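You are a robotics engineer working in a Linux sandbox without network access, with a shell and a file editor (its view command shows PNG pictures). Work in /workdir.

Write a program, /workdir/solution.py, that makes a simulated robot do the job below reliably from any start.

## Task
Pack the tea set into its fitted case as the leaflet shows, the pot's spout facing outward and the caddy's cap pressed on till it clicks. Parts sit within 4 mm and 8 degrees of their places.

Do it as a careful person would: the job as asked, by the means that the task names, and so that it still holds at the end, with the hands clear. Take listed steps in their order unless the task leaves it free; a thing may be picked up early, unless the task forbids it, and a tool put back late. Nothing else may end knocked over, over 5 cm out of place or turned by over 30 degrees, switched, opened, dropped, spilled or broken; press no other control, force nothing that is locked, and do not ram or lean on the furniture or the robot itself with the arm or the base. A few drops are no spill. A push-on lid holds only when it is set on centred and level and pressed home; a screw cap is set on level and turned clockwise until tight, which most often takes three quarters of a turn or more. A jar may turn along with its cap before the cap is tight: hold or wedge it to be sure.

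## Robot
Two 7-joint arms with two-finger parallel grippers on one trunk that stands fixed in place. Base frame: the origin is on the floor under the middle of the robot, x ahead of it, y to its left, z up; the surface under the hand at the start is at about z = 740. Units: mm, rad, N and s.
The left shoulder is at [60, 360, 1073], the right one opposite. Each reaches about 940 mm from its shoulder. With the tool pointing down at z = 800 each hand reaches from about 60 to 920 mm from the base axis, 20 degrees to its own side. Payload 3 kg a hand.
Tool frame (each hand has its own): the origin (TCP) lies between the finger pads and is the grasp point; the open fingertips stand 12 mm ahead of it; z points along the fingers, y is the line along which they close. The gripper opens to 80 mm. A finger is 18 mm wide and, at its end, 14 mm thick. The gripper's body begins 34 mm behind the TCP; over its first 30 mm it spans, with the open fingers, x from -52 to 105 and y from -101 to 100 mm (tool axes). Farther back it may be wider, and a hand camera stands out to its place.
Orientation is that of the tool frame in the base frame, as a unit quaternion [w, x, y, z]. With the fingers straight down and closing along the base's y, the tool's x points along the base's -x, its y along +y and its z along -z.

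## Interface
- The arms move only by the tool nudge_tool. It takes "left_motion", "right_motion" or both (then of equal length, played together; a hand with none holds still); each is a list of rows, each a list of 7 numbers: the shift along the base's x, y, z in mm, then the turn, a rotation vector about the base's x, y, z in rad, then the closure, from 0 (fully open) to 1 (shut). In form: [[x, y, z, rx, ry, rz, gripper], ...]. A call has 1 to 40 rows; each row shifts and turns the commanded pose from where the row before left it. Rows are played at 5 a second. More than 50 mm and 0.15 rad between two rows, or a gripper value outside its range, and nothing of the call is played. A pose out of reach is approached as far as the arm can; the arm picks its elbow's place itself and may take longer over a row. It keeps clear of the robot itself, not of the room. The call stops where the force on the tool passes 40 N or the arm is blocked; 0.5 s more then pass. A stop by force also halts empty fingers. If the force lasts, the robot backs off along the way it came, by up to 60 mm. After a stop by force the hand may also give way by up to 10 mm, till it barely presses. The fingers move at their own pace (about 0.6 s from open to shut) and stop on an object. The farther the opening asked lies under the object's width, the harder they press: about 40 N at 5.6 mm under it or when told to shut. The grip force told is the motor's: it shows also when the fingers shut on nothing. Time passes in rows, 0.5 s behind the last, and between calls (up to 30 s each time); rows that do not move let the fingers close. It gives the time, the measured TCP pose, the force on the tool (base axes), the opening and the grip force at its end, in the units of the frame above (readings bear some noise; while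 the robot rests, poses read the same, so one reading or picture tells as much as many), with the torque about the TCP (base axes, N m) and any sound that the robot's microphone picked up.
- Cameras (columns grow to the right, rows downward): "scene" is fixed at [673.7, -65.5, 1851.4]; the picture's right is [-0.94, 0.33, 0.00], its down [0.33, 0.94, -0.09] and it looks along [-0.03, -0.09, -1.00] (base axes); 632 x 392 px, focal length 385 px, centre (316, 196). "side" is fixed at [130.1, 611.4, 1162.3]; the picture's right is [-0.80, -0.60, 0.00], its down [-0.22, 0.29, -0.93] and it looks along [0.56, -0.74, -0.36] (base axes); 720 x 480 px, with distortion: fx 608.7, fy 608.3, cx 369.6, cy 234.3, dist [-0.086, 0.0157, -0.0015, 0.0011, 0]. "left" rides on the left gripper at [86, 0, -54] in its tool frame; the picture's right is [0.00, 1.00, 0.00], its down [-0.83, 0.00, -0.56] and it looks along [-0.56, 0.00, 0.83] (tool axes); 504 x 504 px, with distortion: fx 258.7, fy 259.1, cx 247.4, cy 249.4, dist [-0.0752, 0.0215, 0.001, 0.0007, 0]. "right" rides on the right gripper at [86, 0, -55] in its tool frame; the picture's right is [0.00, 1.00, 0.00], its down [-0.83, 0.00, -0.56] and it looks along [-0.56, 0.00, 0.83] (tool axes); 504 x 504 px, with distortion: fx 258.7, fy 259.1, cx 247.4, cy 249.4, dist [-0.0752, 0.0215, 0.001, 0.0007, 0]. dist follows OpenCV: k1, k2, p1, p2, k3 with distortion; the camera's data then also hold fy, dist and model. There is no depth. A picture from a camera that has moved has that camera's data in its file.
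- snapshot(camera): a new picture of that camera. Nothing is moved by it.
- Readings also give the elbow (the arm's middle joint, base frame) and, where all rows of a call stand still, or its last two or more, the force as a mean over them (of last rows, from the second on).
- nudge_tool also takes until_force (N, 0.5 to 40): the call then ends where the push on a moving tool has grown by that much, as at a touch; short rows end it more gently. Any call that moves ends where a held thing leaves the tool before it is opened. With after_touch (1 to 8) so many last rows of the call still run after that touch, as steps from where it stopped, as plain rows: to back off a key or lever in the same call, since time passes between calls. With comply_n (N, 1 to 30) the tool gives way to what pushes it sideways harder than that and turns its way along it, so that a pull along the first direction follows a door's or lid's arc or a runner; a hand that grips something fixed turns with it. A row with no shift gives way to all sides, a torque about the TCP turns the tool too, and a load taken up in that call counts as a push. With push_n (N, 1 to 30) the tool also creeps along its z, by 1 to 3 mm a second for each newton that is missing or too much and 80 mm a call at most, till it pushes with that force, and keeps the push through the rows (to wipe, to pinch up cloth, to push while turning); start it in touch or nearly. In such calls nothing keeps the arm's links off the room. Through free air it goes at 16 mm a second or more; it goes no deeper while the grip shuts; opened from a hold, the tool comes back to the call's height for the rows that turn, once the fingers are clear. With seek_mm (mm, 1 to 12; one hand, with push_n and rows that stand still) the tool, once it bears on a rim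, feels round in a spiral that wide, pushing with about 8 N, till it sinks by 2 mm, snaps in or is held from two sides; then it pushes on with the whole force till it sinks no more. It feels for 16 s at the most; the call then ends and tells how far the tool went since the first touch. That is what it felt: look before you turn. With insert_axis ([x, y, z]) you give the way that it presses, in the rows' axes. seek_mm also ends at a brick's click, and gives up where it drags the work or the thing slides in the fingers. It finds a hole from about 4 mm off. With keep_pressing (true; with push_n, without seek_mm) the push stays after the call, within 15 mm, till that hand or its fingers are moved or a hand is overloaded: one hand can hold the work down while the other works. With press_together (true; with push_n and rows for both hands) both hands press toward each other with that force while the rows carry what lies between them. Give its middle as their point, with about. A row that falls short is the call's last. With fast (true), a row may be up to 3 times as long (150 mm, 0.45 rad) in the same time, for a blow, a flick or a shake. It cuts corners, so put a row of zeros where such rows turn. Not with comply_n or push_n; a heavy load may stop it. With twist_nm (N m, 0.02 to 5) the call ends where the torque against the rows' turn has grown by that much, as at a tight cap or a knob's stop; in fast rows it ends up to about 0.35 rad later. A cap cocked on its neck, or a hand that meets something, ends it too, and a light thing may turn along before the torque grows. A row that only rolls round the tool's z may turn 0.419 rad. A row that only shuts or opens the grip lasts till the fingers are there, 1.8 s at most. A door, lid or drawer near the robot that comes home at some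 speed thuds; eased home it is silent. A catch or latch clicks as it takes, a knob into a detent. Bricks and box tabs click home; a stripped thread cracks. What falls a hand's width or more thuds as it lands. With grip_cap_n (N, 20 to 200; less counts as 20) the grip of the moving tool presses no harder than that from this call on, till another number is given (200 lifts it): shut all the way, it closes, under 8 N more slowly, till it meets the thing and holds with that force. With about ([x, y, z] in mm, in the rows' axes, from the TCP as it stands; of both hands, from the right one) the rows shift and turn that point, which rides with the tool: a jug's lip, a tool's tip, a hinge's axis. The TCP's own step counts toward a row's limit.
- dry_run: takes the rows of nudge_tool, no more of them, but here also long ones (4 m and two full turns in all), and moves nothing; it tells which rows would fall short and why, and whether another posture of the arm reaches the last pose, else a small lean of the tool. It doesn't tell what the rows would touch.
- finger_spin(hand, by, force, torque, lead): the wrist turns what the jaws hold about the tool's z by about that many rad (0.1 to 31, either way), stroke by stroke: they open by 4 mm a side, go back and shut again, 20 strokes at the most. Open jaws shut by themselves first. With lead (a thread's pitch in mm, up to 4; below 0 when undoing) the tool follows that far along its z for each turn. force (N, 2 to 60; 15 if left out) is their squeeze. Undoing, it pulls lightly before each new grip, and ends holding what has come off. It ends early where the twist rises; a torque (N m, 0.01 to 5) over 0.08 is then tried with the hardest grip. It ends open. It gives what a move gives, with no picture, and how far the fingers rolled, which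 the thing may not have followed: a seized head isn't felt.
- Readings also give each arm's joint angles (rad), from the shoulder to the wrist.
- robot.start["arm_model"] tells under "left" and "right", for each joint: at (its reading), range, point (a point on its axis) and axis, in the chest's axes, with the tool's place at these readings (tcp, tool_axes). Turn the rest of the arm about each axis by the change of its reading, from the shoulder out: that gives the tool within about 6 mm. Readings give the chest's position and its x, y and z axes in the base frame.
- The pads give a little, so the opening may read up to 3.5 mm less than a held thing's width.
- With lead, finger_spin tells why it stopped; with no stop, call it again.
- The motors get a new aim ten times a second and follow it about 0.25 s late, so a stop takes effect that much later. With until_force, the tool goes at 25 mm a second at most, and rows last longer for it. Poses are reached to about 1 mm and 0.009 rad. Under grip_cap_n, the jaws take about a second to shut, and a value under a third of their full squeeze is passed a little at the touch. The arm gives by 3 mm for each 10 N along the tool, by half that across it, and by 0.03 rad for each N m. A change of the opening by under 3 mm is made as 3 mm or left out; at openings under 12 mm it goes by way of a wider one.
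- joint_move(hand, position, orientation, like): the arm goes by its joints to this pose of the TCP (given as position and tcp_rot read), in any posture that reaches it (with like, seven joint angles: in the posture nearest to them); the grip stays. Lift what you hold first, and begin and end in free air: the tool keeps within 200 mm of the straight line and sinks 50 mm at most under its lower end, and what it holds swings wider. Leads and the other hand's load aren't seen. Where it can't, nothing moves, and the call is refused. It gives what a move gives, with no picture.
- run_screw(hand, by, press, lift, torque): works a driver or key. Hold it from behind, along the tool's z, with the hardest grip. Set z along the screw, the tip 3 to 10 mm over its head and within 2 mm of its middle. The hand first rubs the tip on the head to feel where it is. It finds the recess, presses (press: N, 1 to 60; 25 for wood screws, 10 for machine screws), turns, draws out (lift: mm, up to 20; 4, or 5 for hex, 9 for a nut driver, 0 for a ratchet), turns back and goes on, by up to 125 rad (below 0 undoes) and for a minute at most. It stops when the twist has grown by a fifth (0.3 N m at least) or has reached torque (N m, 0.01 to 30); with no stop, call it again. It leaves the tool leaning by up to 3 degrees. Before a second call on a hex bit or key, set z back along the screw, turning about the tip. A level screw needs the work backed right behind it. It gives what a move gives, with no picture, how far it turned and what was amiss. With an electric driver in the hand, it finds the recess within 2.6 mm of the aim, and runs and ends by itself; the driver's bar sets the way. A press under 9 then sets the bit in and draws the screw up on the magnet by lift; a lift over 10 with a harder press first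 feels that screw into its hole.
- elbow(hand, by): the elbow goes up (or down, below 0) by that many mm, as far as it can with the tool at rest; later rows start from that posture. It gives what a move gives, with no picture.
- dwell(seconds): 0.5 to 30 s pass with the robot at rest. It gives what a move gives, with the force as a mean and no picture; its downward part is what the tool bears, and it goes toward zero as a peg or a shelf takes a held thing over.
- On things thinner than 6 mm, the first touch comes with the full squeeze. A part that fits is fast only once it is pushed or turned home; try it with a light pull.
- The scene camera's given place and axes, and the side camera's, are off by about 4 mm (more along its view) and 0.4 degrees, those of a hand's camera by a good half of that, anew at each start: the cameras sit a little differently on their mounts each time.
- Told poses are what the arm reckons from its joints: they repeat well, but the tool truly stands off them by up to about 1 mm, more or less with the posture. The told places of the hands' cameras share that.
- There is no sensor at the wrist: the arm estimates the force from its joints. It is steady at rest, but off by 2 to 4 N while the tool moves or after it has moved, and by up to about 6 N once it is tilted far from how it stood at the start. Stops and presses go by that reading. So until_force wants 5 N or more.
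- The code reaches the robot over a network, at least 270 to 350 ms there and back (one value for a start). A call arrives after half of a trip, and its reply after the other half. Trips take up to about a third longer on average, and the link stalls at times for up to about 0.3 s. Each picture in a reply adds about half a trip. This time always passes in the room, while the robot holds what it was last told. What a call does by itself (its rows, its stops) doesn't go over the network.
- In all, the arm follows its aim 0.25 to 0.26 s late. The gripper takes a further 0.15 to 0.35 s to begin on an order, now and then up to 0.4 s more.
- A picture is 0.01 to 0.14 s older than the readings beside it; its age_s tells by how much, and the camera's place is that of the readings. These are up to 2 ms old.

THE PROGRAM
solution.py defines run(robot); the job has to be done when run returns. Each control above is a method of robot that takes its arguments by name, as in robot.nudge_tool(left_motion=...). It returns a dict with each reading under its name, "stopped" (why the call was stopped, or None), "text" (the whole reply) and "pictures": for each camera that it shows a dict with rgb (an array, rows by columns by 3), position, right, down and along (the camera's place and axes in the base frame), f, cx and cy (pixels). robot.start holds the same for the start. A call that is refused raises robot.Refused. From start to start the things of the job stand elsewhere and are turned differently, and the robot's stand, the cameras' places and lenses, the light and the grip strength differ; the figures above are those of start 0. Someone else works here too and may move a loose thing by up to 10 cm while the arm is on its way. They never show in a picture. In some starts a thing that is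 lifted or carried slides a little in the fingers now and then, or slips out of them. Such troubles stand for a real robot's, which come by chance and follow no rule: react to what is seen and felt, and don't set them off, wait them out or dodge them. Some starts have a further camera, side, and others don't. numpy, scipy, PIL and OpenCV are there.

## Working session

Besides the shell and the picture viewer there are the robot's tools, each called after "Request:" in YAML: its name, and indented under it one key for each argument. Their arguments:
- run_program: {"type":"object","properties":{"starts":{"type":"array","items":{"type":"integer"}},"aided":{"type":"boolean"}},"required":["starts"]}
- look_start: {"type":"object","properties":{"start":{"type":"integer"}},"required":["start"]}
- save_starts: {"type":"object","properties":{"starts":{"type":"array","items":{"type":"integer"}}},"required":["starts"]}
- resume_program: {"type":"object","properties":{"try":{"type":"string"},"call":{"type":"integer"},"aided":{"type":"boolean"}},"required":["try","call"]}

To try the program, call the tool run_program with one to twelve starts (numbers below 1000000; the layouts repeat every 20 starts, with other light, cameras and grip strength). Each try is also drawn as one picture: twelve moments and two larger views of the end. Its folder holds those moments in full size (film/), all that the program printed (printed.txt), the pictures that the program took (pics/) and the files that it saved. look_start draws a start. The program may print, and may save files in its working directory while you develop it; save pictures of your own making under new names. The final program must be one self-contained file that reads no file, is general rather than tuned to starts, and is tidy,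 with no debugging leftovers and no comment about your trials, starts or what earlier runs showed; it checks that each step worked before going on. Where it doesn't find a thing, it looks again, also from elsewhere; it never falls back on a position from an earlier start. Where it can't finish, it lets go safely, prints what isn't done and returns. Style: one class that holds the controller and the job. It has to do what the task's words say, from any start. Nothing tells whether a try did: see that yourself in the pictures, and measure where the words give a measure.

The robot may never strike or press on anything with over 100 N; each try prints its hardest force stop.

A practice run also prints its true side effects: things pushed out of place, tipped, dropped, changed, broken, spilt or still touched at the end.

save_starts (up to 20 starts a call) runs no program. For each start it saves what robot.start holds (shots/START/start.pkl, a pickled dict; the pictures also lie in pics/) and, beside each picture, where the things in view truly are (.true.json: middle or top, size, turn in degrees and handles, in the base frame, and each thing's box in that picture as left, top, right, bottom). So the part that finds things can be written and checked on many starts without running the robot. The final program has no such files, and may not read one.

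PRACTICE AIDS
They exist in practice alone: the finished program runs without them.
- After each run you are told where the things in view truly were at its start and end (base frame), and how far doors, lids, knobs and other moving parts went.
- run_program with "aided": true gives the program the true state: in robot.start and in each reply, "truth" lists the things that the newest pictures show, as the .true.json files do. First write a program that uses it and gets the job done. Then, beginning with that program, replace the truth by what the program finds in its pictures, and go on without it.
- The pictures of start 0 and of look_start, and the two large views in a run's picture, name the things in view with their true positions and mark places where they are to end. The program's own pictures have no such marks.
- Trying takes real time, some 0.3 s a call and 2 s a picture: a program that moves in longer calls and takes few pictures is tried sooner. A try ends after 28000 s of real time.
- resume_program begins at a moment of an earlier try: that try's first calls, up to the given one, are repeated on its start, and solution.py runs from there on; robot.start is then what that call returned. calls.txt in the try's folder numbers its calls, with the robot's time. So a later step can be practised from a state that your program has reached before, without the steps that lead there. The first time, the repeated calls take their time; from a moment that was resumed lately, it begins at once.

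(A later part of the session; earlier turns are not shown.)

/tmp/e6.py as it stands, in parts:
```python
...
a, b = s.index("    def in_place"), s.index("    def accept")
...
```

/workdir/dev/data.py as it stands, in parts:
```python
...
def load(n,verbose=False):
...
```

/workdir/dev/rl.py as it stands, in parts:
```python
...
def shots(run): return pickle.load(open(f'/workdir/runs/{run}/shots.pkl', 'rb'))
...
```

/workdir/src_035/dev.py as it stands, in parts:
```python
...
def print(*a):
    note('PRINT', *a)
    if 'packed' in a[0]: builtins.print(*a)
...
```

Request:
run_program:
  starts: [100,101,102,103,104,105,106,107,108,109,110,111]

```text
start 100: the program ran to its end; ended at 1082 s after 606 calls; force stops 0; side effects: none; picture: runs/035_start100/film.png
truly, at the start (base frame, mm): small clay pot middle [778.0, 90.0, 775.0], turned 31.0 degrees; steel infuser middle [762.0, 208.0, 768.0], turned -157.0 degrees; clay pot lid middle [678.0, 50.0, 761.0], turned -90.0 degrees; pale green serving jug middle [765.0, -355.0, 778.0], turned -90.0 degrees; bamboo sieve middle [685.0, -525.0, 760.0], turned -90.0 degrees; blue tea caddy middle [770.0, -558.0, 779.0], turned 150.0 degrees; pale green tasting cup middle [675.0, 140.0, 767.0], turned -90.0 degrees; pale green tasting cup middle [685.0, 225.0, 767.0], turned -90.0 degrees; pale green tasting cup middle [680.0, -355.0, 767.0], turned -90.0 degrees; pale green tasting cup middle [685.0, -440.0, 767.0], turned -90.0 degrees; square bamboo saucer middle [595.0, 55.0, 753.0], turned -96.0 degrees; square bamboo saucer middle [590.0, 140.0, 753.0], turned -92.0 degrees; square bamboo saucer middle [568.0, 231.0, 753.0], turned -17.0 degrees; square bamboo saucer middle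 [595.0, -355.0, 753.0], turned -84.0 degrees; bamboo tongs middle [615.0, -481.0, 756.0], turned -90.0 degrees; bamboo pot brush middle [572.0, -480.0, 756.0], turned -90.0 degrees
truly, at the end (base frame, mm): small clay pot middle [725.0, -76.0, 785.0], turned -87.0 degrees; steel infuser middle [725.0, -75.0, 800.0], turned -176.0 degrees; clay pot lid middle [725.0, -74.0, 824.0], turned -92.0 degrees; pale green serving jug middle [724.0, -179.0, 788.0], turned -90.0 degrees; bamboo sieve middle [725.0, -178.0, 815.0], turned -83.0 degrees; blue tea caddy middle [724.0, -251.0, 789.0], turned 153.0 degrees; pale green tasting cup middle [654.0, -114.0, 787.0], turned -94.0 degrees; pale green tasting cup middle [654.0, -48.0, 787.0], turned -94.0 degrees; pale green tasting cup middle [654.0, -114.0, 777.0], turned -90.0 degrees; pale green tasting cup middle [654.0, -48.0, 777.0], turned -102.0 degrees; square bamboo saucer middle [653.0, -218.0, 763.0], turned -180.0 degrees; square bamboo saucer middle [653.0, -219.0, 779.0], turned 180.0 degrees; square bamboo saucer middle [653.0, -218.0, 787.0], turned -90.0 degrees; square bamboo saucer middle [652.0, -219.0, 771.0], turned 179.0 degrees; bamboo tongs middle [596.0, -82.0, 782.0], turned -90.0 degrees; bamboo pot brush middle [596.0, -221.0, 782.0], turned -90.0 degrees
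Setback: the pot is not where it was.
The tea set is packed.

start 101: the program ran to its end; ended at 1294 s after 675 calls; force stops 0; side effects: none; picture: runs/035_start101/film.png
truly, at the start (base frame, mm): small clay pot middle [660.0, 295.0, 775.0], turned -82.0 degrees; steel infuser middle [692.0, 448.0, 768.0], turned -95.0 degrees; clay pot lid middle [578.0, 250.0, 761.0], turned -90.0 degrees; pale green serving jug middle [665.0, -155.0, 778.0], turned -90.0 degrees; bamboo sieve middle [580.0, -364.0, 760.0], turned 3.0 degrees; blue tea caddy middle [662.0, -349.0, 779.0], turned 147.0 degrees; pale green tasting cup middle [575.0, 340.0, 767.0], turned -90.0 degrees; pale green tasting cup middle [610.0, 421.0, 767.0], turned -176.0 degrees; pale green tasting cup middle [580.0, -155.0, 767.0], turned -90.0 degrees; pale green tasting cup middle [585.0, -240.0, 767.0], turned -90.0 degrees; square bamboo saucer middle [495.0, 255.0, 753.0], turned -96.0 degrees; square bamboo saucer middle [490.0, 340.0, 753.0], turned -92.0 degrees; square bamboo saucer middle [497.0, 449.0, 753.0], turned -166.0 degrees; square bamboo saucer middle [495.0, -155.0, 753.0], turned -84.0 degrees; bamboo tongs middle [367.0, -333.0, 747.0], turned -107.0 degrees; bamboo pot brush middle [472.0, -280.0, 756.0], turned -90.0 degrees
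truly, at the end (base frame, mm): small clay pot middle [626.0, 125.0, 785.0], turned -90.0 degrees; steel infuser middle [626.0, 125.0, 800.0], turned -102.0 degrees; clay pot lid middle [627.0, 124.0, 824.0], turned -94.0 degrees; pale green serving jug middle [626.0, 22.0, 788.0], turned -83.0 degrees; bamboo sieve middle [626.0, 23.0, 815.0], turned -26.0 degrees; blue tea caddy middle [625.0, -50.0, 789.0], turned 150.0 degrees; pale green tasting cup middle [555.0, 152.0, 777.0], turned -80.0 degrees; pale green tasting cup middle [556.0, 152.0, 787.0], turned 179.0 degrees; pale green tasting cup middle [553.0, 87.0, 777.0], turned -93.0 degrees; pale green tasting cup middle [553.0, 87.0, 787.0], turned -94.0 degrees; square bamboo saucer middle [553.0, -19.0, 787.0], turned 0.0 degrees; square bamboo saucer middle [554.0, -19.0, 771.0], turned -90.0 degrees; square bamboo saucer middle [554.0, -18.0, 763.0], turned -179.0 degrees; square bamboo saucer middle [554.0, -18.0, 779.0], turned -180.0 degrees; bamboo tongs middle [497.0, 118.0, 782.0], turned -89.0 degrees; bamboo pot brush middle [497.0, -20.0, 782.0], turned -89.0 degrees
Setback: the cap is not where it was.
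The sieve no longer sits right.
The tea set is packed.

start 102: the program ran to its end; ended at 1117 s after 579 calls; force stops 0; side effects: none; picture: runs/035_start102/film.png
truly, at the start (base frame, mm): small clay pot middle [660.0, 245.0, 775.0], turned -82.0 degrees; steel infuser middle [709.0, 369.0, 768.0], turned -139.0 degrees; clay pot lid middle [578.0, 200.0, 761.0], turned -90.0 degrees; pale green serving jug middle [683.0, -223.0, 778.0], turned 92.0 degrees; bamboo sieve middle [585.0, -375.0, 760.0], turned -90.0 degrees; blue tea caddy middle [671.0, -412.0, 779.0], turned -108.0 degrees; pale green tasting cup middle [575.0, 290.0, 767.0], turned -90.0 degrees; pale green tasting cup middle [583.0, 393.0, 767.0], turned 119.0 degrees; pale green tasting cup middle [580.0, -205.0, 767.0], turned -90.0 degrees; pale green tasting cup middle [585.0, -290.0, 767.0], turned -90.0 degrees; square bamboo saucer middle [495.0, 205.0, 753.0], turned -96.0 degrees; square bamboo saucer middle [490.0, 290.0, 753.0], turned -92.0 degrees; square bamboo saucer middle [378.0, 400.0, 744.0], turned 3.0 degrees; square bamboo saucer middle [495.0, -205.0, 753.0], turned -84.0 degrees; bamboo tongs middle [371.0, -355.0, 747.0], turned -79.0 degrees; bamboo pot brush middle [472.0, -330.0, 756.0], turned -90.0 degrees
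truly, at the end (base frame, mm): small clay pot middle [625.0, 74.0, 785.0], turned -90.0 degrees; steel infuser middle [625.0, 74.0, 800.0], turned -145.0 degrees; clay pot lid middle [626.0, 74.0, 824.0], turned -92.0 degrees; pale green serving jug middle [625.0, -28.0, 788.0], turned -86.0 degrees; bamboo sieve middle [626.0, -29.0, 815.0], turned -110.0 degrees; blue tea caddy middle [624.0, -101.0, 789.0], turned -108.0 degrees; pale green tasting cup middle [554.0, 102.0, 777.0], turned -93.0 degrees; pale green tasting cup middle [553.0, 102.0, 787.0], turned 113.0 degrees; pale green tasting cup middle [554.0, 35.0, 787.0], turned -75.0 degrees; pale green tasting cup middle [554.0, 35.0, 777.0], turned -83.0 degrees; square bamboo saucer middle [554.0, -69.0, 779.0], turned 0.0 degrees; square bamboo saucer middle [554.0, -68.0, 771.0], turned -89.0 degrees; square bamboo saucer middle [553.0, -69.0, 787.0], turned 1.0 degrees; square bamboo saucer middle [553.0, -67.0, 763.0], turned -180.0 degrees; bamboo tongs middle [496.0, 68.0, 782.0], turned -89.0 degrees; bamboo pot brush middle [497.0, -70.0, 782.0], turned -89.0 degrees
The tea set is packed.

start 103: the program ran to its end; ended at 1180 s after 629 calls; force stops 0; side effects: none; picture: runs/035_start103/film.png
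truly, at the start (base frame, mm): small clay pot middle [660.0, 195.0, 775.0], turned -82.0 degrees; steel infuser middle [670.0, 325.0, 768.0], turned -90.0 degrees; clay pot lid middle [578.0, 150.0, 761.0], turned -90.0 degrees; pale green serving jug middle [665.0, -255.0, 778.0], turned -90.0 degrees; bamboo sieve middle [652.0, -446.0, 760.0], turned -92.0 degrees; blue tea caddy middle [468.0, -379.0, 779.0], turned -103.0 degrees; pale green tasting cup middle [575.0, 240.0, 767.0], turned -90.0 degrees; pale green tasting cup middle [612.0, 339.0, 767.0], turned 92.0 degrees; pale green tasting cup middle [580.0, -255.0, 767.0], turned -90.0 degrees; pale green tasting cup middle [585.0, -340.0, 767.0], turned -90.0 degrees; square bamboo saucer middle [495.0, 155.0, 753.0], turned -96.0 degrees; square bamboo saucer middle [490.0, 240.0, 753.0], turned -92.0 degrees; square bamboo saucer middle [341.0, 346.0, 744.0], turned 78.0 degrees; square bamboo saucer middle [495.0, -255.0, 753.0], turned -84.0 degrees; bamboo tongs middle [520.0, -527.0, 747.0], turned -15.0 degrees; bamboo pot brush middle [531.0, -380.0, 756.0], turned -93.0 degrees
truly, at the end (base frame, mm): small clay pot middle [625.0, 25.0, 785.0], turned -90.0 degrees; steel infuser middle [625.0, 25.0, 800.0], turned -105.0 degrees; clay pot lid middle [625.0, 24.0, 824.0], turned -91.0 degrees; pale green serving jug middle [625.0, -78.0, 788.0], turned -88.0 degrees; bamboo sieve middle [625.0, -78.0, 815.0], turned -93.0 degrees; blue tea caddy middle [625.0, -150.0, 789.0], turned -100.0 degrees; pale green tasting cup middle [554.0, 52.0, 777.0], turned -89.0 degrees; pale green tasting cup middle [553.0, 52.0, 787.0], turned 76.0 degrees; pale green tasting cup middle [554.0,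 -14.0, 777.0], turned -70.0 degrees; pale green tasting cup middle [553.0, -15.0, 787.0], turned -74.0 degrees; square bamboo saucer middle [553.0, -118.0, 763.0], turned 180.0 degrees; square bamboo saucer middle [553.0, -119.0, 771.0], turned -90.0 degrees; square bamboo saucer middle [553.0, -119.0, 787.0], turned 90.0 degrees; square bamboo saucer middle [553.0, -118.0, 779.0], turned -180.0 degrees; bamboo tongs middle [496.0, 18.0, 782.0], turned -90.0 degrees; bamboo pot brush middle [498.0, -120.0, 782.0], turned -90.0 degrees
Setback: the pot is not where it was.
The tea set is packed.

start 104: the program ran to its end; ended at 1147 s after 594 calls; force stops 0; side effects: none; picture: runs/035_start104/film.png
truly, at the start (base frame, mm): small clay pot middle [710.0, 145.0, 775.0], turned -82.0 degrees; steel infuser middle [739.0, 292.0, 768.0], turned 103.0 degrees; clay pot lid middle [628.0, 100.0, 761.0], turned -90.0 degrees; pale green serving jug middle [715.0, -305.0, 778.0], turned -90.0 degrees; bamboo sieve middle [635.0, -475.0, 760.0], turned -90.0 degrees; blue tea caddy middle [716.0, -538.0, 775.0], turned -72.0 degrees; pale green tasting cup middle [625.0, 190.0, 767.0], turned -90.0 degrees; pale green tasting cup middle [635.0, 313.0, 767.0], turned 111.0 degrees; pale green tasting cup middle [630.0, -305.0, 767.0], turned -90.0 degrees; pale green tasting cup middle [580.0, -376.0, 767.0], turned 177.0 degrees; square bamboo saucer middle [545.0, 105.0, 753.0], turned -96.0 degrees; square bamboo saucer middle [349.0, 259.0, 744.0], turned 166.0 degrees; square bamboo saucer middle [545.0, 275.0, 753.0], turned -88.0 degrees; square bamboo saucer middle [545.0, -305.0, 753.0], turned -84.0 degrees; bamboo tongs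 middle [595.0, -602.0, 747.0], turned 142.0 degrees; bamboo pot brush middle [522.0, -430.0, 756.0], turned -90.0 degrees
truly, at the end (base frame, mm): small clay pot middle [675.0, -25.0, 785.0], turned -89.0 degrees; steel infuser middle [675.0, -25.0, 800.0], turned 94.0 degrees; clay pot lid middle [675.0, -26.0, 824.0], turned -92.0 degrees; pale green serving jug middle [674.0, -127.0, 788.0], turned -93.0 degrees; bamboo sieve middle [675.0, -127.0, 815.0], turned -100.0 degrees; blue tea caddy middle [675.0, -200.0, 789.0], turned -79.0 degrees; pale green tasting cup middle [604.0, 2.0, 777.0], turned -92.0 degrees; pale green tasting cup middle [604.0, 2.0, 787.0], turned 104.0 degrees; pale green tasting cup middle [603.0, -63.0, 787.0], turned -92.0 degrees; pale green tasting cup middle [604.0, -64.0, 777.0], turned 179.0 degrees; square bamboo saucer middle [603.0, -168.0, 763.0], turned -180.0 degrees; square bamboo saucer middle [603.0, -168.0, 787.0], turned 90.0 degrees; square bamboo saucer middle [603.0, -168.0, 779.0], turned -89.0 degrees; square bamboo saucer middle [603.0, -168.0, 771.0], turned 180.0 degrees; bamboo tongs middle [546.0, -32.0, 782.0], turned -90.0 degrees; bamboo pot brush middle [546.0, -170.0, 782.0], turned -90.0 degrees
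The tea set is packed.

start 105: the program ran to its end; ended at 1253 s after 647 calls; force stops 0; side effects: none; picture: runs/035_start105/film.png
truly, at the start (base frame, mm): small clay pot middle [681.0, 255.0, 775.0], turned -158.0 degrees; steel infuser middle [677.0, 342.0, 768.0], turned -116.0 degrees; clay pot lid middle [578.0, 200.0, 761.0], turned -90.0 degrees; pale green serving jug middle [665.0, -205.0, 778.0], turned -90.0 degrees; bamboo sieve middle [576.0, -432.0, 756.0], turned -51.0 degrees; blue tea caddy middle [727.0, -423.0, 775.0], turned 134.0 degrees; pale green tasting cup middle [575.0, 290.0, 767.0], turned -90.0 degrees; pale green tasting cup middle [584.0, 416.0, 767.0], turned 37.0 degrees; pale green tasting cup middle [580.0, -205.0, 767.0], turned -90.0 degrees; pale green tasting cup middle [585.0, -290.0, 767.0], turned -90.0 degrees; square bamboo saucer middle [495.0, 205.0, 753.0], turned -96.0 degrees; square bamboo saucer middle [336.0, 380.0, 744.0], turned 145.0 degrees; square bamboo saucer middle [495.0, 375.0, 753.0], turned -88.0 degrees; square bamboo saucer middle [495.0, -205.0, 753.0], turned -84.0 degrees; bamboo tongs middle [515.0, -331.0, 756.0], turned -90.0 degrees; bamboo pot brush middle [472.0, -330.0, 756.0], turned -90.0 degrees
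truly, at the end (base frame, mm): small clay pot middle [625.0, 75.0, 785.0], turned -90.0 degrees; steel infuser middle [625.0, 75.0, 800.0], turned -114.0 degrees; clay pot lid middle [625.0, 75.0, 824.0], turned -89.0 degrees; pale green serving jug middle [625.0, -28.0, 788.0], turned -90.0 degrees; bamboo sieve middle [625.0, -28.0, 815.0], turned -55.0 degrees; blue tea caddy middle [624.0, -100.0, 789.0], turned -172.0 degrees; pale green tasting cup middle [554.0, 102.0, 777.0], turned -101.0 degrees; pale green tasting cup middle [553.0, 102.0, 787.0], turned 31.0 degrees; pale green tasting cup middle [554.0, 36.0, 777.0], turned -93.0 degrees; pale green tasting cup middle [554.0, 36.0, 787.0], turned -89.0 degrees; square bamboo saucer middle [553.0, -68.0, 779.0], turned 0.0 degrees; square bamboo saucer middle [553.0, -68.0, 787.0], turned 90.0 degrees; square bamboo saucer middle [553.0, -68.0, 763.0], turned -90.0 degrees; square bamboo saucer middle [554.0, -68.0, 771.0], turned -180.0 degrees; bamboo tongs middle [495.0, 68.0, 782.0], turned -89.0 degrees; bamboo pot brush middle [498.0, -69.0, 782.0], turned -90.0 degrees
Setback: the saucer slipped out of the fingers.
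The tea set is packed.

start 106: the program ran to its end; ended at 1572 s after 792 calls; force stops 0; side effects: none; picture: runs/035_start106/film.png
truly, at the start (base frame, mm): small clay pot middle [680.0, 178.0, 775.0], turned -25.0 degrees; steel infuser middle [743.0, 282.0, 759.0], turned -123.0 degrees; clay pot lid middle [578.0, 100.0, 761.0], turned -90.0 degrees; pale green serving jug middle [665.0, -305.0, 778.0], turned -90.0 degrees; bamboo sieve middle [606.0, -509.0, 760.0], turned -95.0 degrees; blue tea caddy middle [682.0, -510.0, 779.0], turned -161.0 degrees; pale green tasting cup middle [575.0, 190.0, 767.0], turned -90.0 degrees; pale green tasting cup middle [598.0, 355.0, 759.0], turned 169.0 degrees; pale green tasting cup middle [580.0, -305.0, 767.0], turned -90.0 degrees; pale green tasting cup middle [585.0, -390.0, 767.0], turned -90.0 degrees; square bamboo saucer middle [495.0, 105.0, 753.0], turned -96.0 degrees; square bamboo saucer middle [334.0, 291.0, 744.0], turned 57.0 degrees; square bamboo saucer middle [501.0, 290.0, 753.0], turned -6.0 degrees; square bamboo saucer middle [495.0, -305.0, 753.0], turned -84.0 degrees; bamboo tongs middle [515.0, -431.0, 756.0], turned -90.0 degrees; bamboo pot brush middle [472.0, -430.0, 756.0], turned -90.0 degrees
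truly, at the end (base frame, mm): small clay pot middle [626.0, -26.0, 785.0], turned -90.0 degrees; steel infuser middle [626.0, -26.0, 800.0], turned -125.0 degrees; clay pot lid middle [625.0, -26.0, 824.0], turned -90.0 degrees; pale green serving jug middle [626.0, -128.0, 788.0], turned -91.0 degrees; bamboo sieve middle [625.0, -128.0, 815.0], turned -110.0 degrees; blue tea caddy middle [625.0, -199.0, 789.0], turned -137.0 degrees; pale green tasting cup middle [554.0, 1.0, 777.0], turned -99.0 degrees; pale green tasting cup middle [553.0, -65.0, 787.0], turned 144.0 degrees; pale green tasting cup middle [553.0, -64.0, 777.0], turned -77.0 degrees; pale green tasting cup middle [553.0, 2.0, 787.0], turned -74.0 degrees; square bamboo saucer middle [554.0, -168.0, 763.0], turned 180.0 degrees; square bamboo saucer middle [554.0, -168.0, 787.0], turned 0.0 degrees; square bamboo saucer middle [553.0, -168.0, 779.0], turned 0.0 degrees; square bamboo saucer middle [553.0, -168.0, 771.0], turned 180.0 degrees; bamboo tongs middle [497.0, -32.0, 782.0], turned -90.0 degrees; bamboo pot brush middle [497.0, -171.0, 782.0], turned -90.0 degrees
Setback: the sieve is not seen in its place.
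Setback: the infuser is not where it was.
Setback: the cup slipped out of the fingers.
Setback: the saucer slipped out of the fingers.
Setback: the brush does not sit right.
Setback: the brush has shifted between the fingers.
The tea set is packed.

start 107: the program ran to its end; ended at 1322 s after 624 calls; force stops 0; side effects: none; picture: runs/035_start107/film.png
truly, at the start (base frame, mm): small clay pot middle [678.0, 174.0, 775.0], turned 81.0 degrees; steel infuser middle [682.0, 405.0, 759.0], turned 10.0 degrees; clay pot lid middle [578.0, 150.0, 761.0], turned -90.0 degrees; pale green serving jug middle [665.0, -255.0, 778.0], turned -90.0 degrees; bamboo sieve middle [585.0, -425.0, 760.0], turned -90.0 degrees; blue tea caddy middle [670.0, -425.0, 779.0], turned -90.0 degrees; pale green tasting cup middle [575.0, 240.0, 767.0], turned -90.0 degrees; pale green tasting cup middle [585.0, 325.0, 767.0], turned -90.0 degrees; pale green tasting cup middle [580.0, -255.0, 767.0], turned -90.0 degrees; pale green tasting cup middle [585.0, -340.0, 767.0], turned -90.0 degrees; square bamboo saucer middle [495.0, 155.0, 753.0], turned -96.0 degrees; square bamboo saucer middle [490.0, 240.0, 753.0], turned -92.0 degrees; square bamboo saucer middle [469.0, 348.0, 753.0], turned 137.0 degrees; square bamboo saucer middle [495.0, -255.0, 753.0], turned -84.0 degrees; bamboo tongs middle [515.0, -381.0, 756.0], turned -90.0 degrees; bamboo pot brush middle [472.0, -380.0, 756.0], turned -90.0 degrees
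truly, at the end (base frame, mm): small clay pot middle [625.0, 25.0, 785.0], turned -89.0 degrees; steel infuser middle [625.0, 25.0, 800.0], turned 49.0 degrees; clay pot lid middle [624.0, 24.0, 824.0], turned -87.0 degrees; pale green serving jug middle [624.0, -77.0, 788.0], turned -90.0 degrees; bamboo sieve middle [624.0, -77.0, 815.0], turned -81.0 degrees; blue tea caddy middle [626.0, -150.0, 789.0], turned -84.0 degrees; pale green tasting cup middle [554.0, 51.0, 787.0], turned -88.0 degrees; pale green tasting cup middle [554.0, 51.0, 777.0], turned -95.0 degrees; pale green tasting cup middle [553.0, -15.0, 777.0], turned -88.0 degrees; pale green tasting cup middle [554.0, -14.0, 787.0], turned -79.0 degrees; square bamboo saucer middle [555.0, -118.0, 779.0], turned -179.0 degrees; square bamboo saucer middle [554.0, -118.0, 771.0], turned 0.0 degrees; square bamboo saucer middle [554.0, -118.0, 763.0], turned -180.0 degrees; square bamboo saucer middle [554.0, -117.0, 787.0], turned -180.0 degrees; bamboo tongs middle [497.0, 18.0, 782.0], turned -90.0 degrees; bamboo pot brush middle [498.0, -119.0, 782.0], turned -89.0 degrees
The tea set is packed.

start 108: the program ran to its end; ended at 1344 s after 700 calls; force stops 0; side effects: none; picture: runs/035_start108/film.png
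truly, at the start (base frame, mm): small clay pot middle [750.0, 253.0, 775.0], turned 69.0 degrees; steel infuser middle [734.0, 387.0, 768.0], turned 124.0 degrees; clay pot lid middle [628.0, 200.0, 761.0], turned -90.0 degrees; pale green serving jug middle [715.0, -205.0, 778.0], turned -90.0 degrees; bamboo sieve middle [635.0, -375.0, 760.0], turned -90.0 degrees; blue tea caddy middle [740.0, -391.0, 779.0], turned -69.0 degrees; pale green tasting cup middle [625.0, 290.0, 767.0], turned -90.0 degrees; pale green tasting cup middle [635.0, 375.0, 767.0], turned -90.0 degrees; pale green tasting cup middle [630.0, -205.0, 767.0], turned -90.0 degrees; pale green tasting cup middle [635.0, -290.0, 767.0], turned -90.0 degrees; square bamboo saucer middle [545.0, 205.0, 753.0], turned -96.0 degrees; square bamboo saucer middle [540.0, 290.0, 753.0], turned -92.0 degrees; square bamboo saucer middle [511.0, 391.0, 753.0], turned -104.0 degrees; square bamboo saucer middle [545.0, -205.0, 753.0], turned -84.0 degrees; bamboo tongs middle [561.0, -451.0, 753.0], turned 94.0 degrees; bamboo pot brush middle [522.0, -330.0, 756.0], turned -90.0 degrees
truly, at the end (base frame, mm): small clay pot middle [674.0, 75.0, 785.0], turned -90.0 degrees; steel infuser middle [674.0, 75.0, 800.0], turned 109.0 degrees; clay pot lid middle [675.0, 74.0, 824.0], turned -92.0 degrees; pale green serving jug middle [675.0, -28.0, 788.0], turned -90.0 degrees; bamboo sieve middle [673.0, -28.0, 815.0], turned -90.0 degrees; blue tea caddy middle [675.0, -101.0, 789.0], turned -67.0 degrees; pale green tasting cup middle [603.0, 35.0, 777.0], turned -100.0 degrees; pale green tasting cup middle [603.0, 102.0, 777.0], turned -90.0 degrees; pale green tasting cup middle [603.0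, 102.0, 787.0], turned -74.0 degrees; pale green tasting cup middle [603.0, 36.0, 787.0], turned -81.0 degrees; square bamboo saucer middle [604.0, -68.0, 787.0], turned 0.0 degrees; square bamboo saucer middle [603.0, -68.0, 779.0], turned -90.0 degrees; square bamboo saucer middle [603.0, -68.0, 771.0], turned -90.0 degrees; square bamboo saucer middle [604.0, -68.0, 763.0], turned 180.0 degrees; bamboo tongs middle [547.0, 68.0, 782.0], turned -90.0 degrees; bamboo pot brush middle [547.0, -70.0, 782.0], turned -91.0 degrees
Setback: the tongs has slid too far to be put in.
Setback: the brush has slid too far to be put in.
The tea set is packed.

start 109: the program ran to its end; ended at 1202 s after 623 calls; force stops 0; side effects: none; picture: runs/035_start109/film.png
truly, at the start (base frame, mm): small clay pot middle [769.0, 127.0, 775.0], turned 179.0 degrees; steel infuser middle [805.0, 219.0, 768.0], turned -18.0 degrees; clay pot lid middle [678.0, 50.0, 761.0], turned -90.0 degrees; pale green serving jug middle [765.0, -355.0, 778.0], turned -90.0 degrees; bamboo sieve middle [706.0, -529.0, 760.0], turned -91.0 degrees; blue tea caddy middle [790.0, -587.0, 775.0], turned -30.0 degrees; pale green tasting cup middle [675.0, 140.0, 767.0], turned -90.0 degrees; pale green tasting cup middle [731.0, 226.0, 767.0], turned -173.0 degrees; pale green tasting cup middle [680.0, -355.0, 767.0], turned -90.0 degrees; pale green tasting cup middle [685.0, -440.0, 767.0], turned -90.0 degrees; square bamboo saucer middle [595.0, 55.0, 753.0], turned -96.0 degrees; square bamboo saucer middle [590.0, 140.0, 753.0], turned -92.0 degrees; square bamboo saucer middle [573.0, 265.0, 753.0], turned -38.0 degrees; square bamboo saucer middle [595.0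, -355.0, 753.0], turned -84.0 degrees; bamboo tongs middle [490.0, -560.0, 747.0], turned 148.0 degrees; bamboo pot brush middle [572.0, -480.0, 756.0], turned -90.0 degrees
truly, at the end (base frame, mm): small clay pot middle [725.0, -74.0, 785.0], turned -91.0 degrees; steel infuser middle [725.0, -73.0, 800.0], turned -26.0 degrees; clay pot lid middle [725.0, -73.0, 824.0], turned -92.0 degrees; pale green serving jug middle [726.0, -178.0, 788.0], turned -87.0 degrees; bamboo sieve middle [725.0, -178.0, 815.0], turned -64.0 degrees; blue tea caddy middle [725.0, -251.0, 789.0], turned -12.0 degrees; pale green tasting cup middle [654.0, -48.0, 787.0], turned -101.0 degrees; pale green tasting cup middle [654.0, -114.0, 787.0], turned -177.0 degrees; pale green tasting cup middle [654.0, -114.0, 777.0], turned -90.0 degrees; pale green tasting cup middle [653.0, -47.0, 777.0], turned -87.0 degrees; square bamboo saucer middle [654.0, -217.0, 763.0], turned 179.0 degrees; square bamboo saucer middle [653.0, -218.0, 779.0], turned 180.0 degrees; square bamboo saucer middle [654.0, -218.0, 787.0], turned -90.0 degrees; square bamboo saucer middle [653.0, -218.0, 771.0], turned -90.0 degrees; bamboo tongs middle [597.0, -82.0, 782.0], turned -91.0 degrees; bamboo pot brush middle [597.0, -220.0, 782.0], turned -90.0 degrees
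Setback: the saucer is not where it was.
The tea set is packed.

start 110: the program ran to its end; ended at 1621 s after 825 calls; force stops 0; side effects: none; picture: runs/035_start110/film.png
truly, at the start (base frame, mm): small clay pot middle [660.0, 295.0, 775.0], turned -82.0 degrees; steel infuser middle [746.0, 442.0, 759.0], turned 88.0 degrees; clay pot lid middle [578.0, 250.0, 761.0], turned -90.0 degrees; pale green serving jug middle [665.0, -155.0, 778.0], turned -90.0 degrees; bamboo sieve middle [599.0, -358.0, 760.0], turned -166.0 degrees; blue tea caddy middle [670.0, -325.0, 779.0], turned -90.0 degrees; pale green tasting cup middle [575.0, 340.0, 767.0], turned -90.0 degrees; pale green tasting cup middle [576.0, 450.0, 767.0], turned 152.0 degrees; pale green tasting cup middle [580.0, -155.0, 767.0], turned -90.0 degrees; pale green tasting cup middle [603.0, -234.0, 767.0], turned -2.0 degrees; square bamboo saucer middle [495.0, 255.0, 753.0], turned -96.0 degrees; square bamboo saucer middle [490.0, 340.0, 753.0], turned -92.0 degrees; square bamboo saucer middle [428.0, 434.0, 749.0], turned 71.0 degrees; square bamboo saucer middle [495.0, -155.0, 753.0], turned -84.0 degrees; bamboo tongs middle [515.0, -281.0, 756.0], turned -90.0 degrees; bamboo pot brush middle [472.0, -280.0, 756.0], turned -90.0 degrees
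truly, at the end (base frame, mm): small clay pot middle [626.0, 125.0, 785.0], turned -90.0 degrees; steel infuser middle [625.0, 125.0, 800.0], turned 109.0 degrees; clay pot lid middle [625.0, 124.0, 824.0], turned -91.0 degrees; pale green serving jug middle [625.0, 22.0, 788.0], turned -90.0 degrees; bamboo sieve middle [625.0, 22.0, 815.0], turned -165.0 degrees; blue tea caddy middle [625.0, -51.0, 789.0], turned -90.0 degrees; pale green tasting cup middle [554.0, 151.0, 777.0], turned -95.0 degrees; pale green tasting cup middle [554.0, 151.0, 787.0], turned 139.0 degrees; pale green tasting cup middle [554.0, 86.0, 777.0], turned -85.0 degrees; pale green tasting cup middle [553.0, 86.0, 787.0], turned 1.0 degrees; square bamboo saucer middle [553.0, -17.0, 771.0], turned 0.0 degrees; square bamboo saucer middle [554.0, -18.0, 763.0], turned -89.0 degrees; square bamboo saucer middle [553.0, -18.0, 779.0], turned 90.0 degrees; square bamboo saucer middle [554.0, -18.0, 787.0], turned 180.0 degrees; bamboo tongs middle [497.0, 119.0, 782.0], turned -90.0 degrees; bamboo pot brush middle [497.0, -20.0, 782.0], turned -91.0 degrees
Setback: the jug is not where it was.
Setback: the infuser is not where it was.
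Setback: the infuser was not gripped.
The tea set is packed.

start 111: the program ran to its end; ended at 1215 s after 597 calls; force stops 0; side effects: none; picture: runs/035_start111/film.png
truly, at the start (base frame, mm): small clay pot middle [685.0, 184.0, 775.0], turned 75.0 degrees; steel infuser middle [699.0, 303.0, 768.0], turned 175.0 degrees; clay pot lid middle [578.0, 150.0, 761.0], turned -90.0 degrees; pale green serving jug middle [679.0, -243.0, 778.0], turned -77.0 degrees; bamboo sieve middle [585.0, -425.0, 760.0], turned -90.0 degrees; blue tea caddy middle [670.0, -425.0, 779.0], turned -90.0 degrees; pale green tasting cup middle [575.0, 240.0, 767.0], turned -90.0 degrees; pale green tasting cup middle [613.0, 342.0, 767.0], turned -5.0 degrees; pale green tasting cup middle [580.0, -255.0, 767.0], turned -90.0 degrees; pale green tasting cup middle [585.0, -340.0, 767.0], turned -90.0 degrees; square bamboo saucer middle [495.0, 155.0, 753.0], turned -96.0 degrees; square bamboo saucer middle [490.0, 240.0, 753.0], turned -92.0 degrees; square bamboo saucer middle [521.0, 324.0, 753.0], turned 127.0 degrees; square bamboo saucer middle [495.0, -255.0, 753.0], turned -84.0 degrees; bamboo tongs middle [515.0, -381.0, 756.0], turned -90.0 degrees; bamboo pot brush middle [472.0, -380.0, 756.0], turned -90.0 degrees
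truly, at the end (base frame, mm): small clay pot middle [625.0, 25.0, 785.0], turned -90.0 degrees; steel infuser middle [625.0, 24.0, 800.0], turned 171.0 degrees; clay pot lid middle [626.0, 24.0, 824.0], turned -89.0 degrees; pale green serving jug middle [625.0, -79.0, 788.0], turned -87.0 degrees; bamboo sieve middle [624.0, -79.0, 815.0], turned -73.0 degrees; blue tea caddy middle [625.0, -150.0, 789.0], turned -87.0 degrees; pale green tasting cup middle [555.0, 52.0, 777.0], turned -90.0 degrees; pale green tasting cup middle [554.0, 52.0, 787.0], turned -13.0 degrees; pale green tasting cup middle [554.0, -14.0, 777.0], turned -83.0 degrees; pale green tasting cup middle [553.0, -14.0, 787.0], turned -80.0 degrees; square bamboo saucer middle [554.0, -117.0, 779.0], turned -180.0 degrees; square bamboo saucer middle [554.0, -119.0, 763.0], turned 0.0 degrees; square bamboo saucer middle [554.0, -118.0, 771.0], turned 179.0 degrees; square bamboo saucer middle [553.0, -119.0, 787.0], turned 180.0 degrees; bamboo tongs middle [497.0, 18.0, 782.0], turned -90.0 degrees; bamboo pot brush middle [496.0, -119.0, 782.0], turned -91.0 degrees
The tea set is packed.
```

View /workdir/runs/035_start101/film.png

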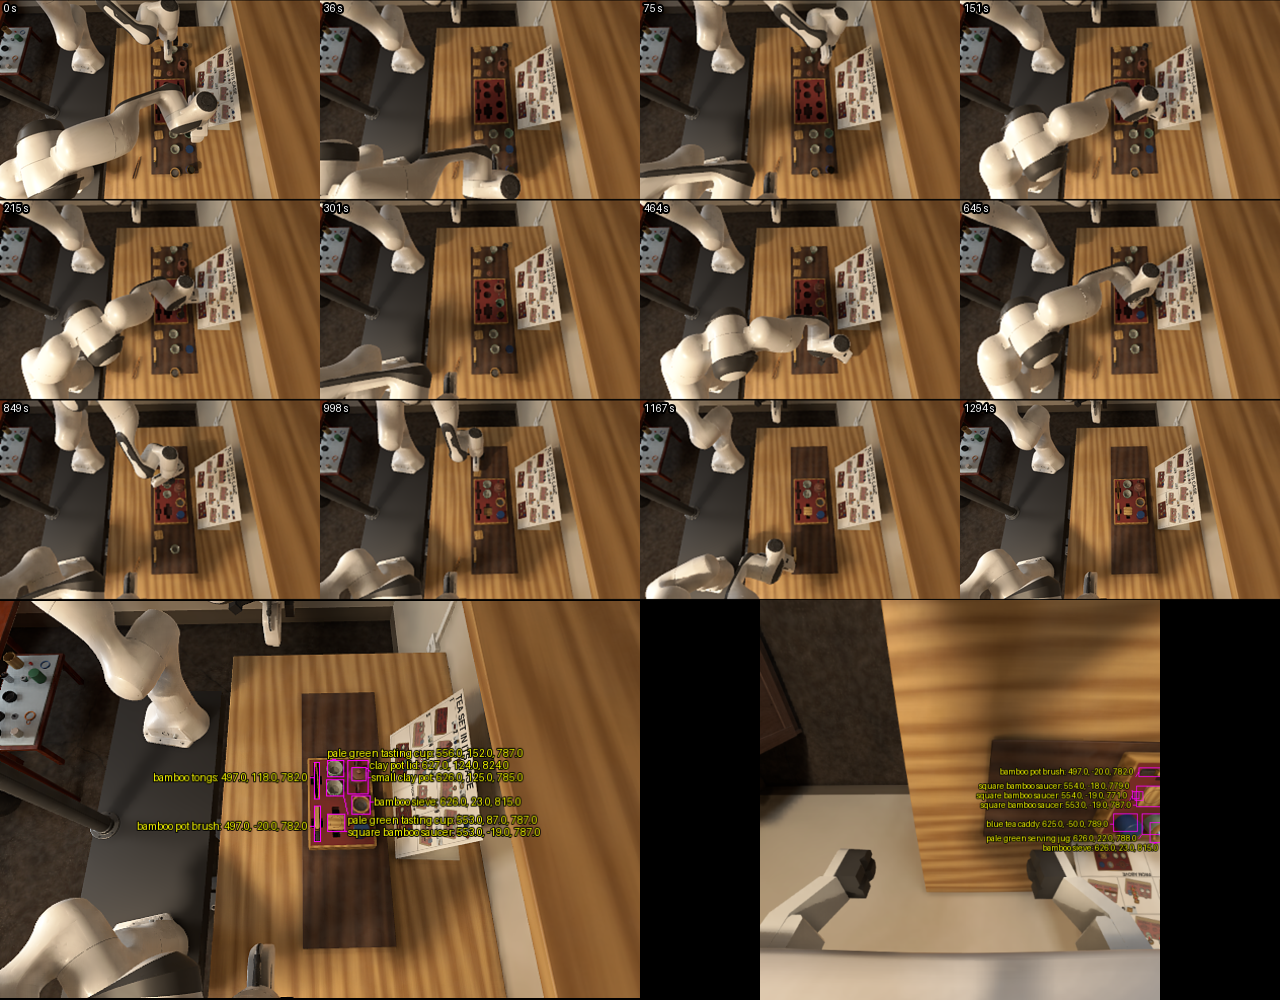

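```bash
cd /workdir; df -h . | tail -1; for d in runs/028_* runs/025_*; do echo $d $(grep -E "PACKED [0-9]+ (jug|pot)" $d/log.txt | sed -E 's/.*(jug|pot) \[[^]]*\] t[0-9.]+ (y-?[0-9]+).* t[0-9]+ (y-?[0-9.]+).*/\1 \2 true \3;/'); done; ls runs/035_start101; ls runs/035_start101/pics | wc -l; cat runs/035_start101/printed.txt
```

```text
/dev/vda        252G  2.9G   79G   4% /
runs/028_start42 jug y-90 true y-90.0; pot y89 true y-90.0;
runs/028_start43 jug y-90 true y-90.0; pot y90 true y-90.0;
runs/028_start44 jug y-90 true y-90.0; pot y90 true y-90.0;
runs/028_start45 jug y-90 true y-90.0; pot y89 true y-90.0;
runs/028_start46 jug y-90 true y-90.0; pot y90 true y-90.0;
runs/028_start47 jug y-90 true y-90.0; pot y90 true y-90.0;
runs/028_start48 jug y-90 true y-90.0; pot y90 true y-90.0;
runs/028_start49 jug y-90 true y-90.0; pot y90 true y-90.0;
runs/028_start50 jug y-90 true y-90.0; pot y89 true y-90.0;
runs/028_start54 jug y-90 true y-90.0; pot y90 true y-90.0;
runs/028_start55 jug y-92 true y-92.0; pot y90 true y-90.0;
runs/028_start59
runs/025_start0 jug y-90 true y-89.0; pot y90 true y-90.0;
runs/025_start1 jug y-90 true y-90.0; pot y90 true y-90.0;
runs/025_start10 jug y-90 true y-90.0; pot y90 true y-90.0;
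runs/025_start11 jug y-90 true y-90.0; pot y90 true y-90.0;
runs/025_start12 jug y-91 true y-91.0; pot y90 true y-90.0;
runs/025_start13 jug y-90 true y-90.0; pot y90 true y-90.0;
runs/025_start15 jug y-90 true y-90.0; pot y90 true y-90.0;
runs/025_start16 jug y-90 true y-90.0; pot y89 true y-90.0;
runs/025_start17 jug y-90 true y-90.0; pot y89 true y-90.0;
runs/025_start18 jug y-90 true y-90.0; pot y90 true y-90.0;
runs/025_start19 jug y-91 true y-91.0; pot y90 true y-90.0;
runs/025_start4 jug y-90 true y-90.0; pot y90 true y-90.0;
calls.txt
film
film.png
pics
printed.txt
solution.py
356
Setback: the cap is not where it was.
The sieve no longer sits right.
The tea set is packed.
```

```bash
cd /workdir; ls -la runs/*/shots.pkl | awk '{print $5, $9}'; python3 - <<'EOF'
import pickle, glob, solution
for f in sorted(glob.glob('runs/*/shots.pkl')):
    try: S = pickle.load(open(f, 'rb'))
    except Exception as e: print(f, 'bad'); continue
    out, last = [], None
    for s in S:
        if not s.get('truth') or s['packed'] < 2: continue
        J = [t for t in s['truth'] if t['name'].endswith('jug')]
        if J and J[0]['yaw'] != last:
            last = J[0]['yaw']; out.append('%d:%.0fs:%.0f' % (s['packed'], s['t'], last))
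    print(f, len(S), ' '.join(out)[:300])
EOF
```

```text
34625654 runs/010_start1/shots.pkl
34026649 runs/010_start3/shots.pkl
20347997 runs/010_start4/shots.pkl
27672783 runs/010_start5/shots.pkl
20052011 runs/010_start6/shots.pkl
37649028 runs/010_start8/shots.pkl
31304140 runs/010_start9/shots.pkl
14294453 runs/027_start4/shots.pkl
runs/010_start1/shots.pkl 104 2:250s:-91 4:379s:-92 6:511s:-91
runs/010_start3/shots.pkl 100 2:256s:-91 6:482s:-87 6:510s:-92
runs/010_start4/shots.pkl 58 2:304s:-90
runs/010_start5/shots.pkl 85 2:231s:-91
runs/010_start6/shots.pkl 65 2:224s:-90
runs/010_start8/shots.pkl 116 2:255s:-92
runs/010_start9/shots.pkl 105 2:218s:-90 5:458s:-91
runs/027_start4/shots.pkl 39 14:1276s:-87
```

```bash
cd /workdir; for s in 101 102 104 109 111; do python3 - <<EOF
L = [l.split() for l in open('runs/035_start$s/calls.txt') if l[0].isdigit()]
run = []
for n, t, _, name in L:
    if name == 'nudge_tool': run.append((int(n), float(t)))
    else:
        if len(run) > 9: print($s, run[0], len(run), [round(b[1] - a[1], 1) for a, b in zip(run, run[1:])])
        run = []
EOF
done; ls runs/035_start101/pics | sed -n '1,4p;150,156p'
```

```text
101 (278, 515.8) 20 [2.6, 1.1, 1.0, 1.1, 1.0, 1.1, 1.0, 1.1, 1.0, 1.1, 1.0, 1.1, 1.0, 1.7, 1.5, 1.4, 1.1, 2.6, 1.9]
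102 (257, 490.6) 18 [2.7, 1.0, 1.0, 1.0, 1.2, 1.0, 1.1, 1.0, 1.1, 1.1, 1.1, 1.6, 1.4, 1.4, 1.1, 2.7, 1.9]
104 (265, 506.8) 19 [2.6, 1.1, 1.1, 1.0, 1.1, 1.3, 1.0, 1.1, 1.1, 1.1, 1.1, 1.1, 1.6, 1.5, 1.5, 1.1, 2.7, 1.8]
109 (257, 498.2) 23 [2.7, 1.1, 1.0, 1.1, 1.1, 1.0, 1.2, 1.0, 1.1, 1.1, 1.0, 1.1, 1.1, 1.1, 1.0, 1.1, 1.6, 1.5, 1.5, 1.0, 2.7, 1.9]
111 (260, 494.6) 17 [2.7, 1.1, 1.0, 1.1, 1.1, 1.1, 1.1, 1.0, 1.1, 1.0, 1.7, 1.5, 1.5, 1.0, 2.7, 1.9]
000_left.json
000_left.png
000_right.json
000_right.png
302_right.png
306_right.json
306_right.png
309_right.json
309_right.png
314_right.json
314_right.png
```

```bash
cd /workdir; cp solution.py final_035.py; cat > solution.py <<'EOF'
import numpy as np
def rows(*dz, g=1): return [[0, 0, d, 0, 0, 0, g] if np.isscalar(d) else [*d, 0, 0, 0, g] for d in dz]
LOG = open('log.txt', 'w')
def show(robot, tag, r):
    s = robot.snapshot(camera='right')
    T = {t['name'].split()[-1]: (*[int(x) for x in t['centre']], t['tilt'], int(t['yaw'])) for t in s['truth']}
    print(tag, r['time_s'], r['right_position'], r['right_wrist_force'], 'S', T.get('sieve'), 'J', T.get('jug'), 'C', T.get('caddy'), 'P', T.get('pot'), file=LOG, flush=True)
    return not T.get('sieve') or T['sieve'][2] != 815
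def run(robot):
    r = robot.start
    home = np.array(r['right_position'])
    show(robot, 'start', r)
    def back(r):
        return robot.nudge_tool(right_motion=rows((home - r['right_position']) / 2, (home - r['right_position']) / 2, 0, 0))
    for k in range(12):
        for method in 'ABCD':
            if method == 'A':
                f0 = np.array(r['right_wrist_force']); n = 0; total = np.zeros(3)
                while r['right_wrist_force'][2] < 20 and n < 20:
                    a = 0.15 * (np.array(r['right_wrist_force']) - f0); n += 1; a[2] = -1; total += a
                    r = robot.nudge_tool(right_motion=rows(a))
                top = r
                r = robot.nudge_tool(right_motion=rows(-total / 2, -total / 2, 0, 0))
                tag = 'A %d' % n
            elif method == 'B':
                top = r = robot.nudge_tool(right_motion=rows(*[-1.5] * 7, 0, 5.25, 5.25, 0, 0)); tag = 'B'
            elif method == 'C':
                top = r = robot.dwell(seconds=12); tag = 'C'
            else:
                top = r = robot.nudge_tool(right_motion=rows(*[-1.5] * 7, 0, 0)); top = robot.dwell(seconds=8)
                r = robot.nudge_tool(right_motion=rows(5.25, 5.25, 0, 0)); tag = 'D'
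            if show(robot, tag + ' ' + str(top['right_wrist_force']) + str(top['stopped'] or '')[:30], r): return
EOF
```

```text
(no output)
```

Request:
resume_program:
  try: "035_start102"
  call: 269
  aided: true

```text
start 102: the program ran to its end; ended at 613 s after 60 calls; force stops 0; side effects: ts cap is still touched; picture: runs/036_start102/film.png
truly, at the start (base frame, mm): small clay pot middle [660.0, 245.0, 775.0], turned -82.0 degrees; steel infuser middle [709.0, 369.0, 768.0], turned -139.0 degrees; clay pot lid middle [578.0, 200.0, 761.0], turned -90.0 degrees; pale green serving jug middle [683.0, -223.0, 778.0], turned 92.0 degrees; bamboo sieve middle [585.0, -375.0, 760.0], turned -90.0 degrees; blue tea caddy middle [671.0, -412.0, 779.0], turned -108.0 degrees; pale green tasting cup middle [575.0, 290.0, 767.0], turned -90.0 degrees; pale green tasting cup middle [583.0, 393.0, 767.0], turned 119.0 degrees; pale green tasting cup middle [580.0, -205.0, 767.0], turned -90.0 degrees; pale green tasting cup middle [585.0, -290.0, 767.0], turned -90.0 degrees; square bamboo saucer middle [495.0, 205.0, 753.0], turned -96.0 degrees; square bamboo saucer middle [490.0, 290.0, 753.0], turned -92.0 degrees; square bamboo saucer middle [378.0, 400.0, 744.0], turned 3.0 degrees; square bamboo saucer middle [495.0, -205.0, 753.0], turned -84.0 degrees; bamboo tongs middle [371.0, -355.0, 747.0], turned -79.0 degrees; bamboo pot brush middle [472.0, -330.0, 756.0], turned -90.0 degrees
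truly, at the end (base frame, mm): small clay pot middle [625.0, 74.0, 785.0], turned -90.0 degrees; steel infuser middle [625.0, 74.0, 800.0], turned -145.0 degrees; clay pot lid middle [626.0, 74.0, 824.0], turned -92.0 degrees; pale green serving jug middle [624.0, -28.0, 788.0], turned -81.0 degrees; bamboo sieve middle [626.0, -24.0, 821.0], turned -125.0 degrees; blue tea caddy middle [624.0, -101.0, 789.0], turned -107.0 degrees; pale green tasting cup middle [575.0, 290.0, 767.0], turned -90.0 degrees; pale green tasting cup middle [583.0, 393.0, 767.0], turned 119.0 degrees; pale green tasting cup middle [580.0, -205.0, 767.0], turned -90.0 degrees; pale green tasting cup middle [585.0, -290.0, 767.0], turned -90.0 degrees; square bamboo saucer middle [495.0, 205.0, 753.0], turned -96.0 degrees; square bamboo saucer middle [490.0, 290.0, 753.0], turned -92.0 degrees; square bamboo saucer middle [378.0, 400.0, 744.0], turned 3.0 degrees; square bamboo saucer middle [495.0, -205.0, 753.0], turned -84.0 degrees; bamboo tongs middle [371.0, -355.0, 747.0], turned -79.0 degrees; bamboo pot brush middle [472.0, -330.0, 756.0], turned -90.0 degrees
```

```bash
cd /workdir; cut -c1-220 runs/036_start102/log.txt
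```

```text
start 505.5 [623.5, -101.9, 822.4] [0.6, 2.5, -1.1] S (625, -28, 815, 0, -111) J (625, -28, 788, 0, -86) C (625, -101, 790, 0, -108) P (625, 74, 785, 0, -90)
A 12 [-1.4, 0.4, 20.6] 520.6 [623.2, -101.5, 822.2] [3.1, 2.3, -1.6] S (624, -27, 815, 0, -113) J (625, -28, 788, 0, -86) C (624, -101, 790, 0, -108) P (625, 74, 785, 0, -90)
B [2.5, 2.6, -0.9] 524.3 [623.0, -101.9, 822.2] [2.5, 2.6, -0.9] S (624, -27, 815, 0, -113) J (625, -28, 788, 0, -87) C (624, -101, 789, 0, -108) P (625, 74, 785, 0, -90)
C [1.9, 2.2, -1.0] 537.7 [622.9, -102.0, 822.3] [1.9, 2.2, -1.0] S (624, -29, 815, 0, -103) J (624, -28, 788, 0, -88) C (624, -101, 789, 0, -108) P (625, 74, 785, 0, -90)
D [0.5, 1.6, 18.0] 551.2 [623.3, -101.6, 821.9] [2.3, 3.7, -0.6] S (624, -29, 815, 0, -107) J (624, -28, 788, 0, -85) C (624, -101, 789, 0, -108) P (625, 74, 785, 0, -90)
A 13 [1.5, 2.5, 20.7] 567.1 [623.3, -101.7, 822.3] [2.1, 3.7, -1.6] S (624, -27, 815, 0, -104) J (625, -28, 788, 0, -82) C (624, -101, 790, 0, -108) P (625, 74, 785, 0, -90)
B [1.9, 3.8, -1.5] 570.8 [623.3, -101.7, 822.4] [1.9, 3.8, -1.5] S (624, -27, 815, 0, -104) J (625, -28, 788, 0, -82) C (624, -101, 790, 0, -108) P (625, 74, 785, 0, -90)
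C [1.4, 3.2, -1.0] 584.1 [623.4, -102.0, 822.8] [1.4, 3.2, -1.0] S (626, -28, 815, 0, -105) J (625, -28, 788, 0, -82) C (624, -101, 790, 0, -108) P (625, 74, 785, 0, -90)
D [-0.5, 1.8, 18.3] 597.8 [623.2, -101.5, 822.1] [3.2, 2.3, -0.9] S (624, -29, 815, 0, -101) J (625, -29, 788, 0, -80) C (624, -101, 789, 0, -107) P (625, 74, 785, 0, -90)
A 12 [1.5, 0.9, 20.7] 612.5 [623.1, -101.6, 822.1] [1.4, 2.4, 0.1] S (626, -24, 821, 16, -125) J (624, -28, 788, 0, -81) C (624, -101, 789, 0, -107) P (625, 74, 785, 0, -90)
```

```bash
cd /workdir; ls final_035.py src_035; cat > solution.py <<'EOF'
import numpy as np
def rows(*dz, g=1): return [[0, 0, d, 0, 0, 0, g] if np.isscalar(d) else [*d, 0, 0, 0, g] for d in dz]
LOG = open('log.txt', 'w')
def show(robot, tag, r):
    s = robot.snapshot(camera='right')
    T = {t['name'].split()[-1]: (*[int(x) for x in t['centre']], t['tilt'], int(t['yaw'])) for t in s['truth']}
    print(tag, r['time_s'], r['right_wrist_force'][2], r['right_finger_gap'], r['right_gripper_force'], 'S', T.get('sieve'), 'J', T.get('jug'), file=LOG, flush=True)
    return not T.get('sieve') or T['sieve'][2] != 815
def run(robot):
    r = robot.start
    show(robot, 'start', r)
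    for k in range(2):
        for tag, g, cap in (('open', 0.3, 40), ('20N', 1, 20), ('open', 0.3, 40), ('40N', 1, 40)):
            r = robot.nudge_tool(right_motion=rows(0, 0, g=g), grip_cap_n=cap)
            show(robot, 'set ' + tag, r)
            for n in range(3):
                r = robot.dwell(seconds=10)
                if show(robot, '    ' + tag, r): return
EOF
```

```text
final_035.py

src_035:
dev.py
p1.py
p2.py
p3.py
p4.py
p5.py
p6.py
```

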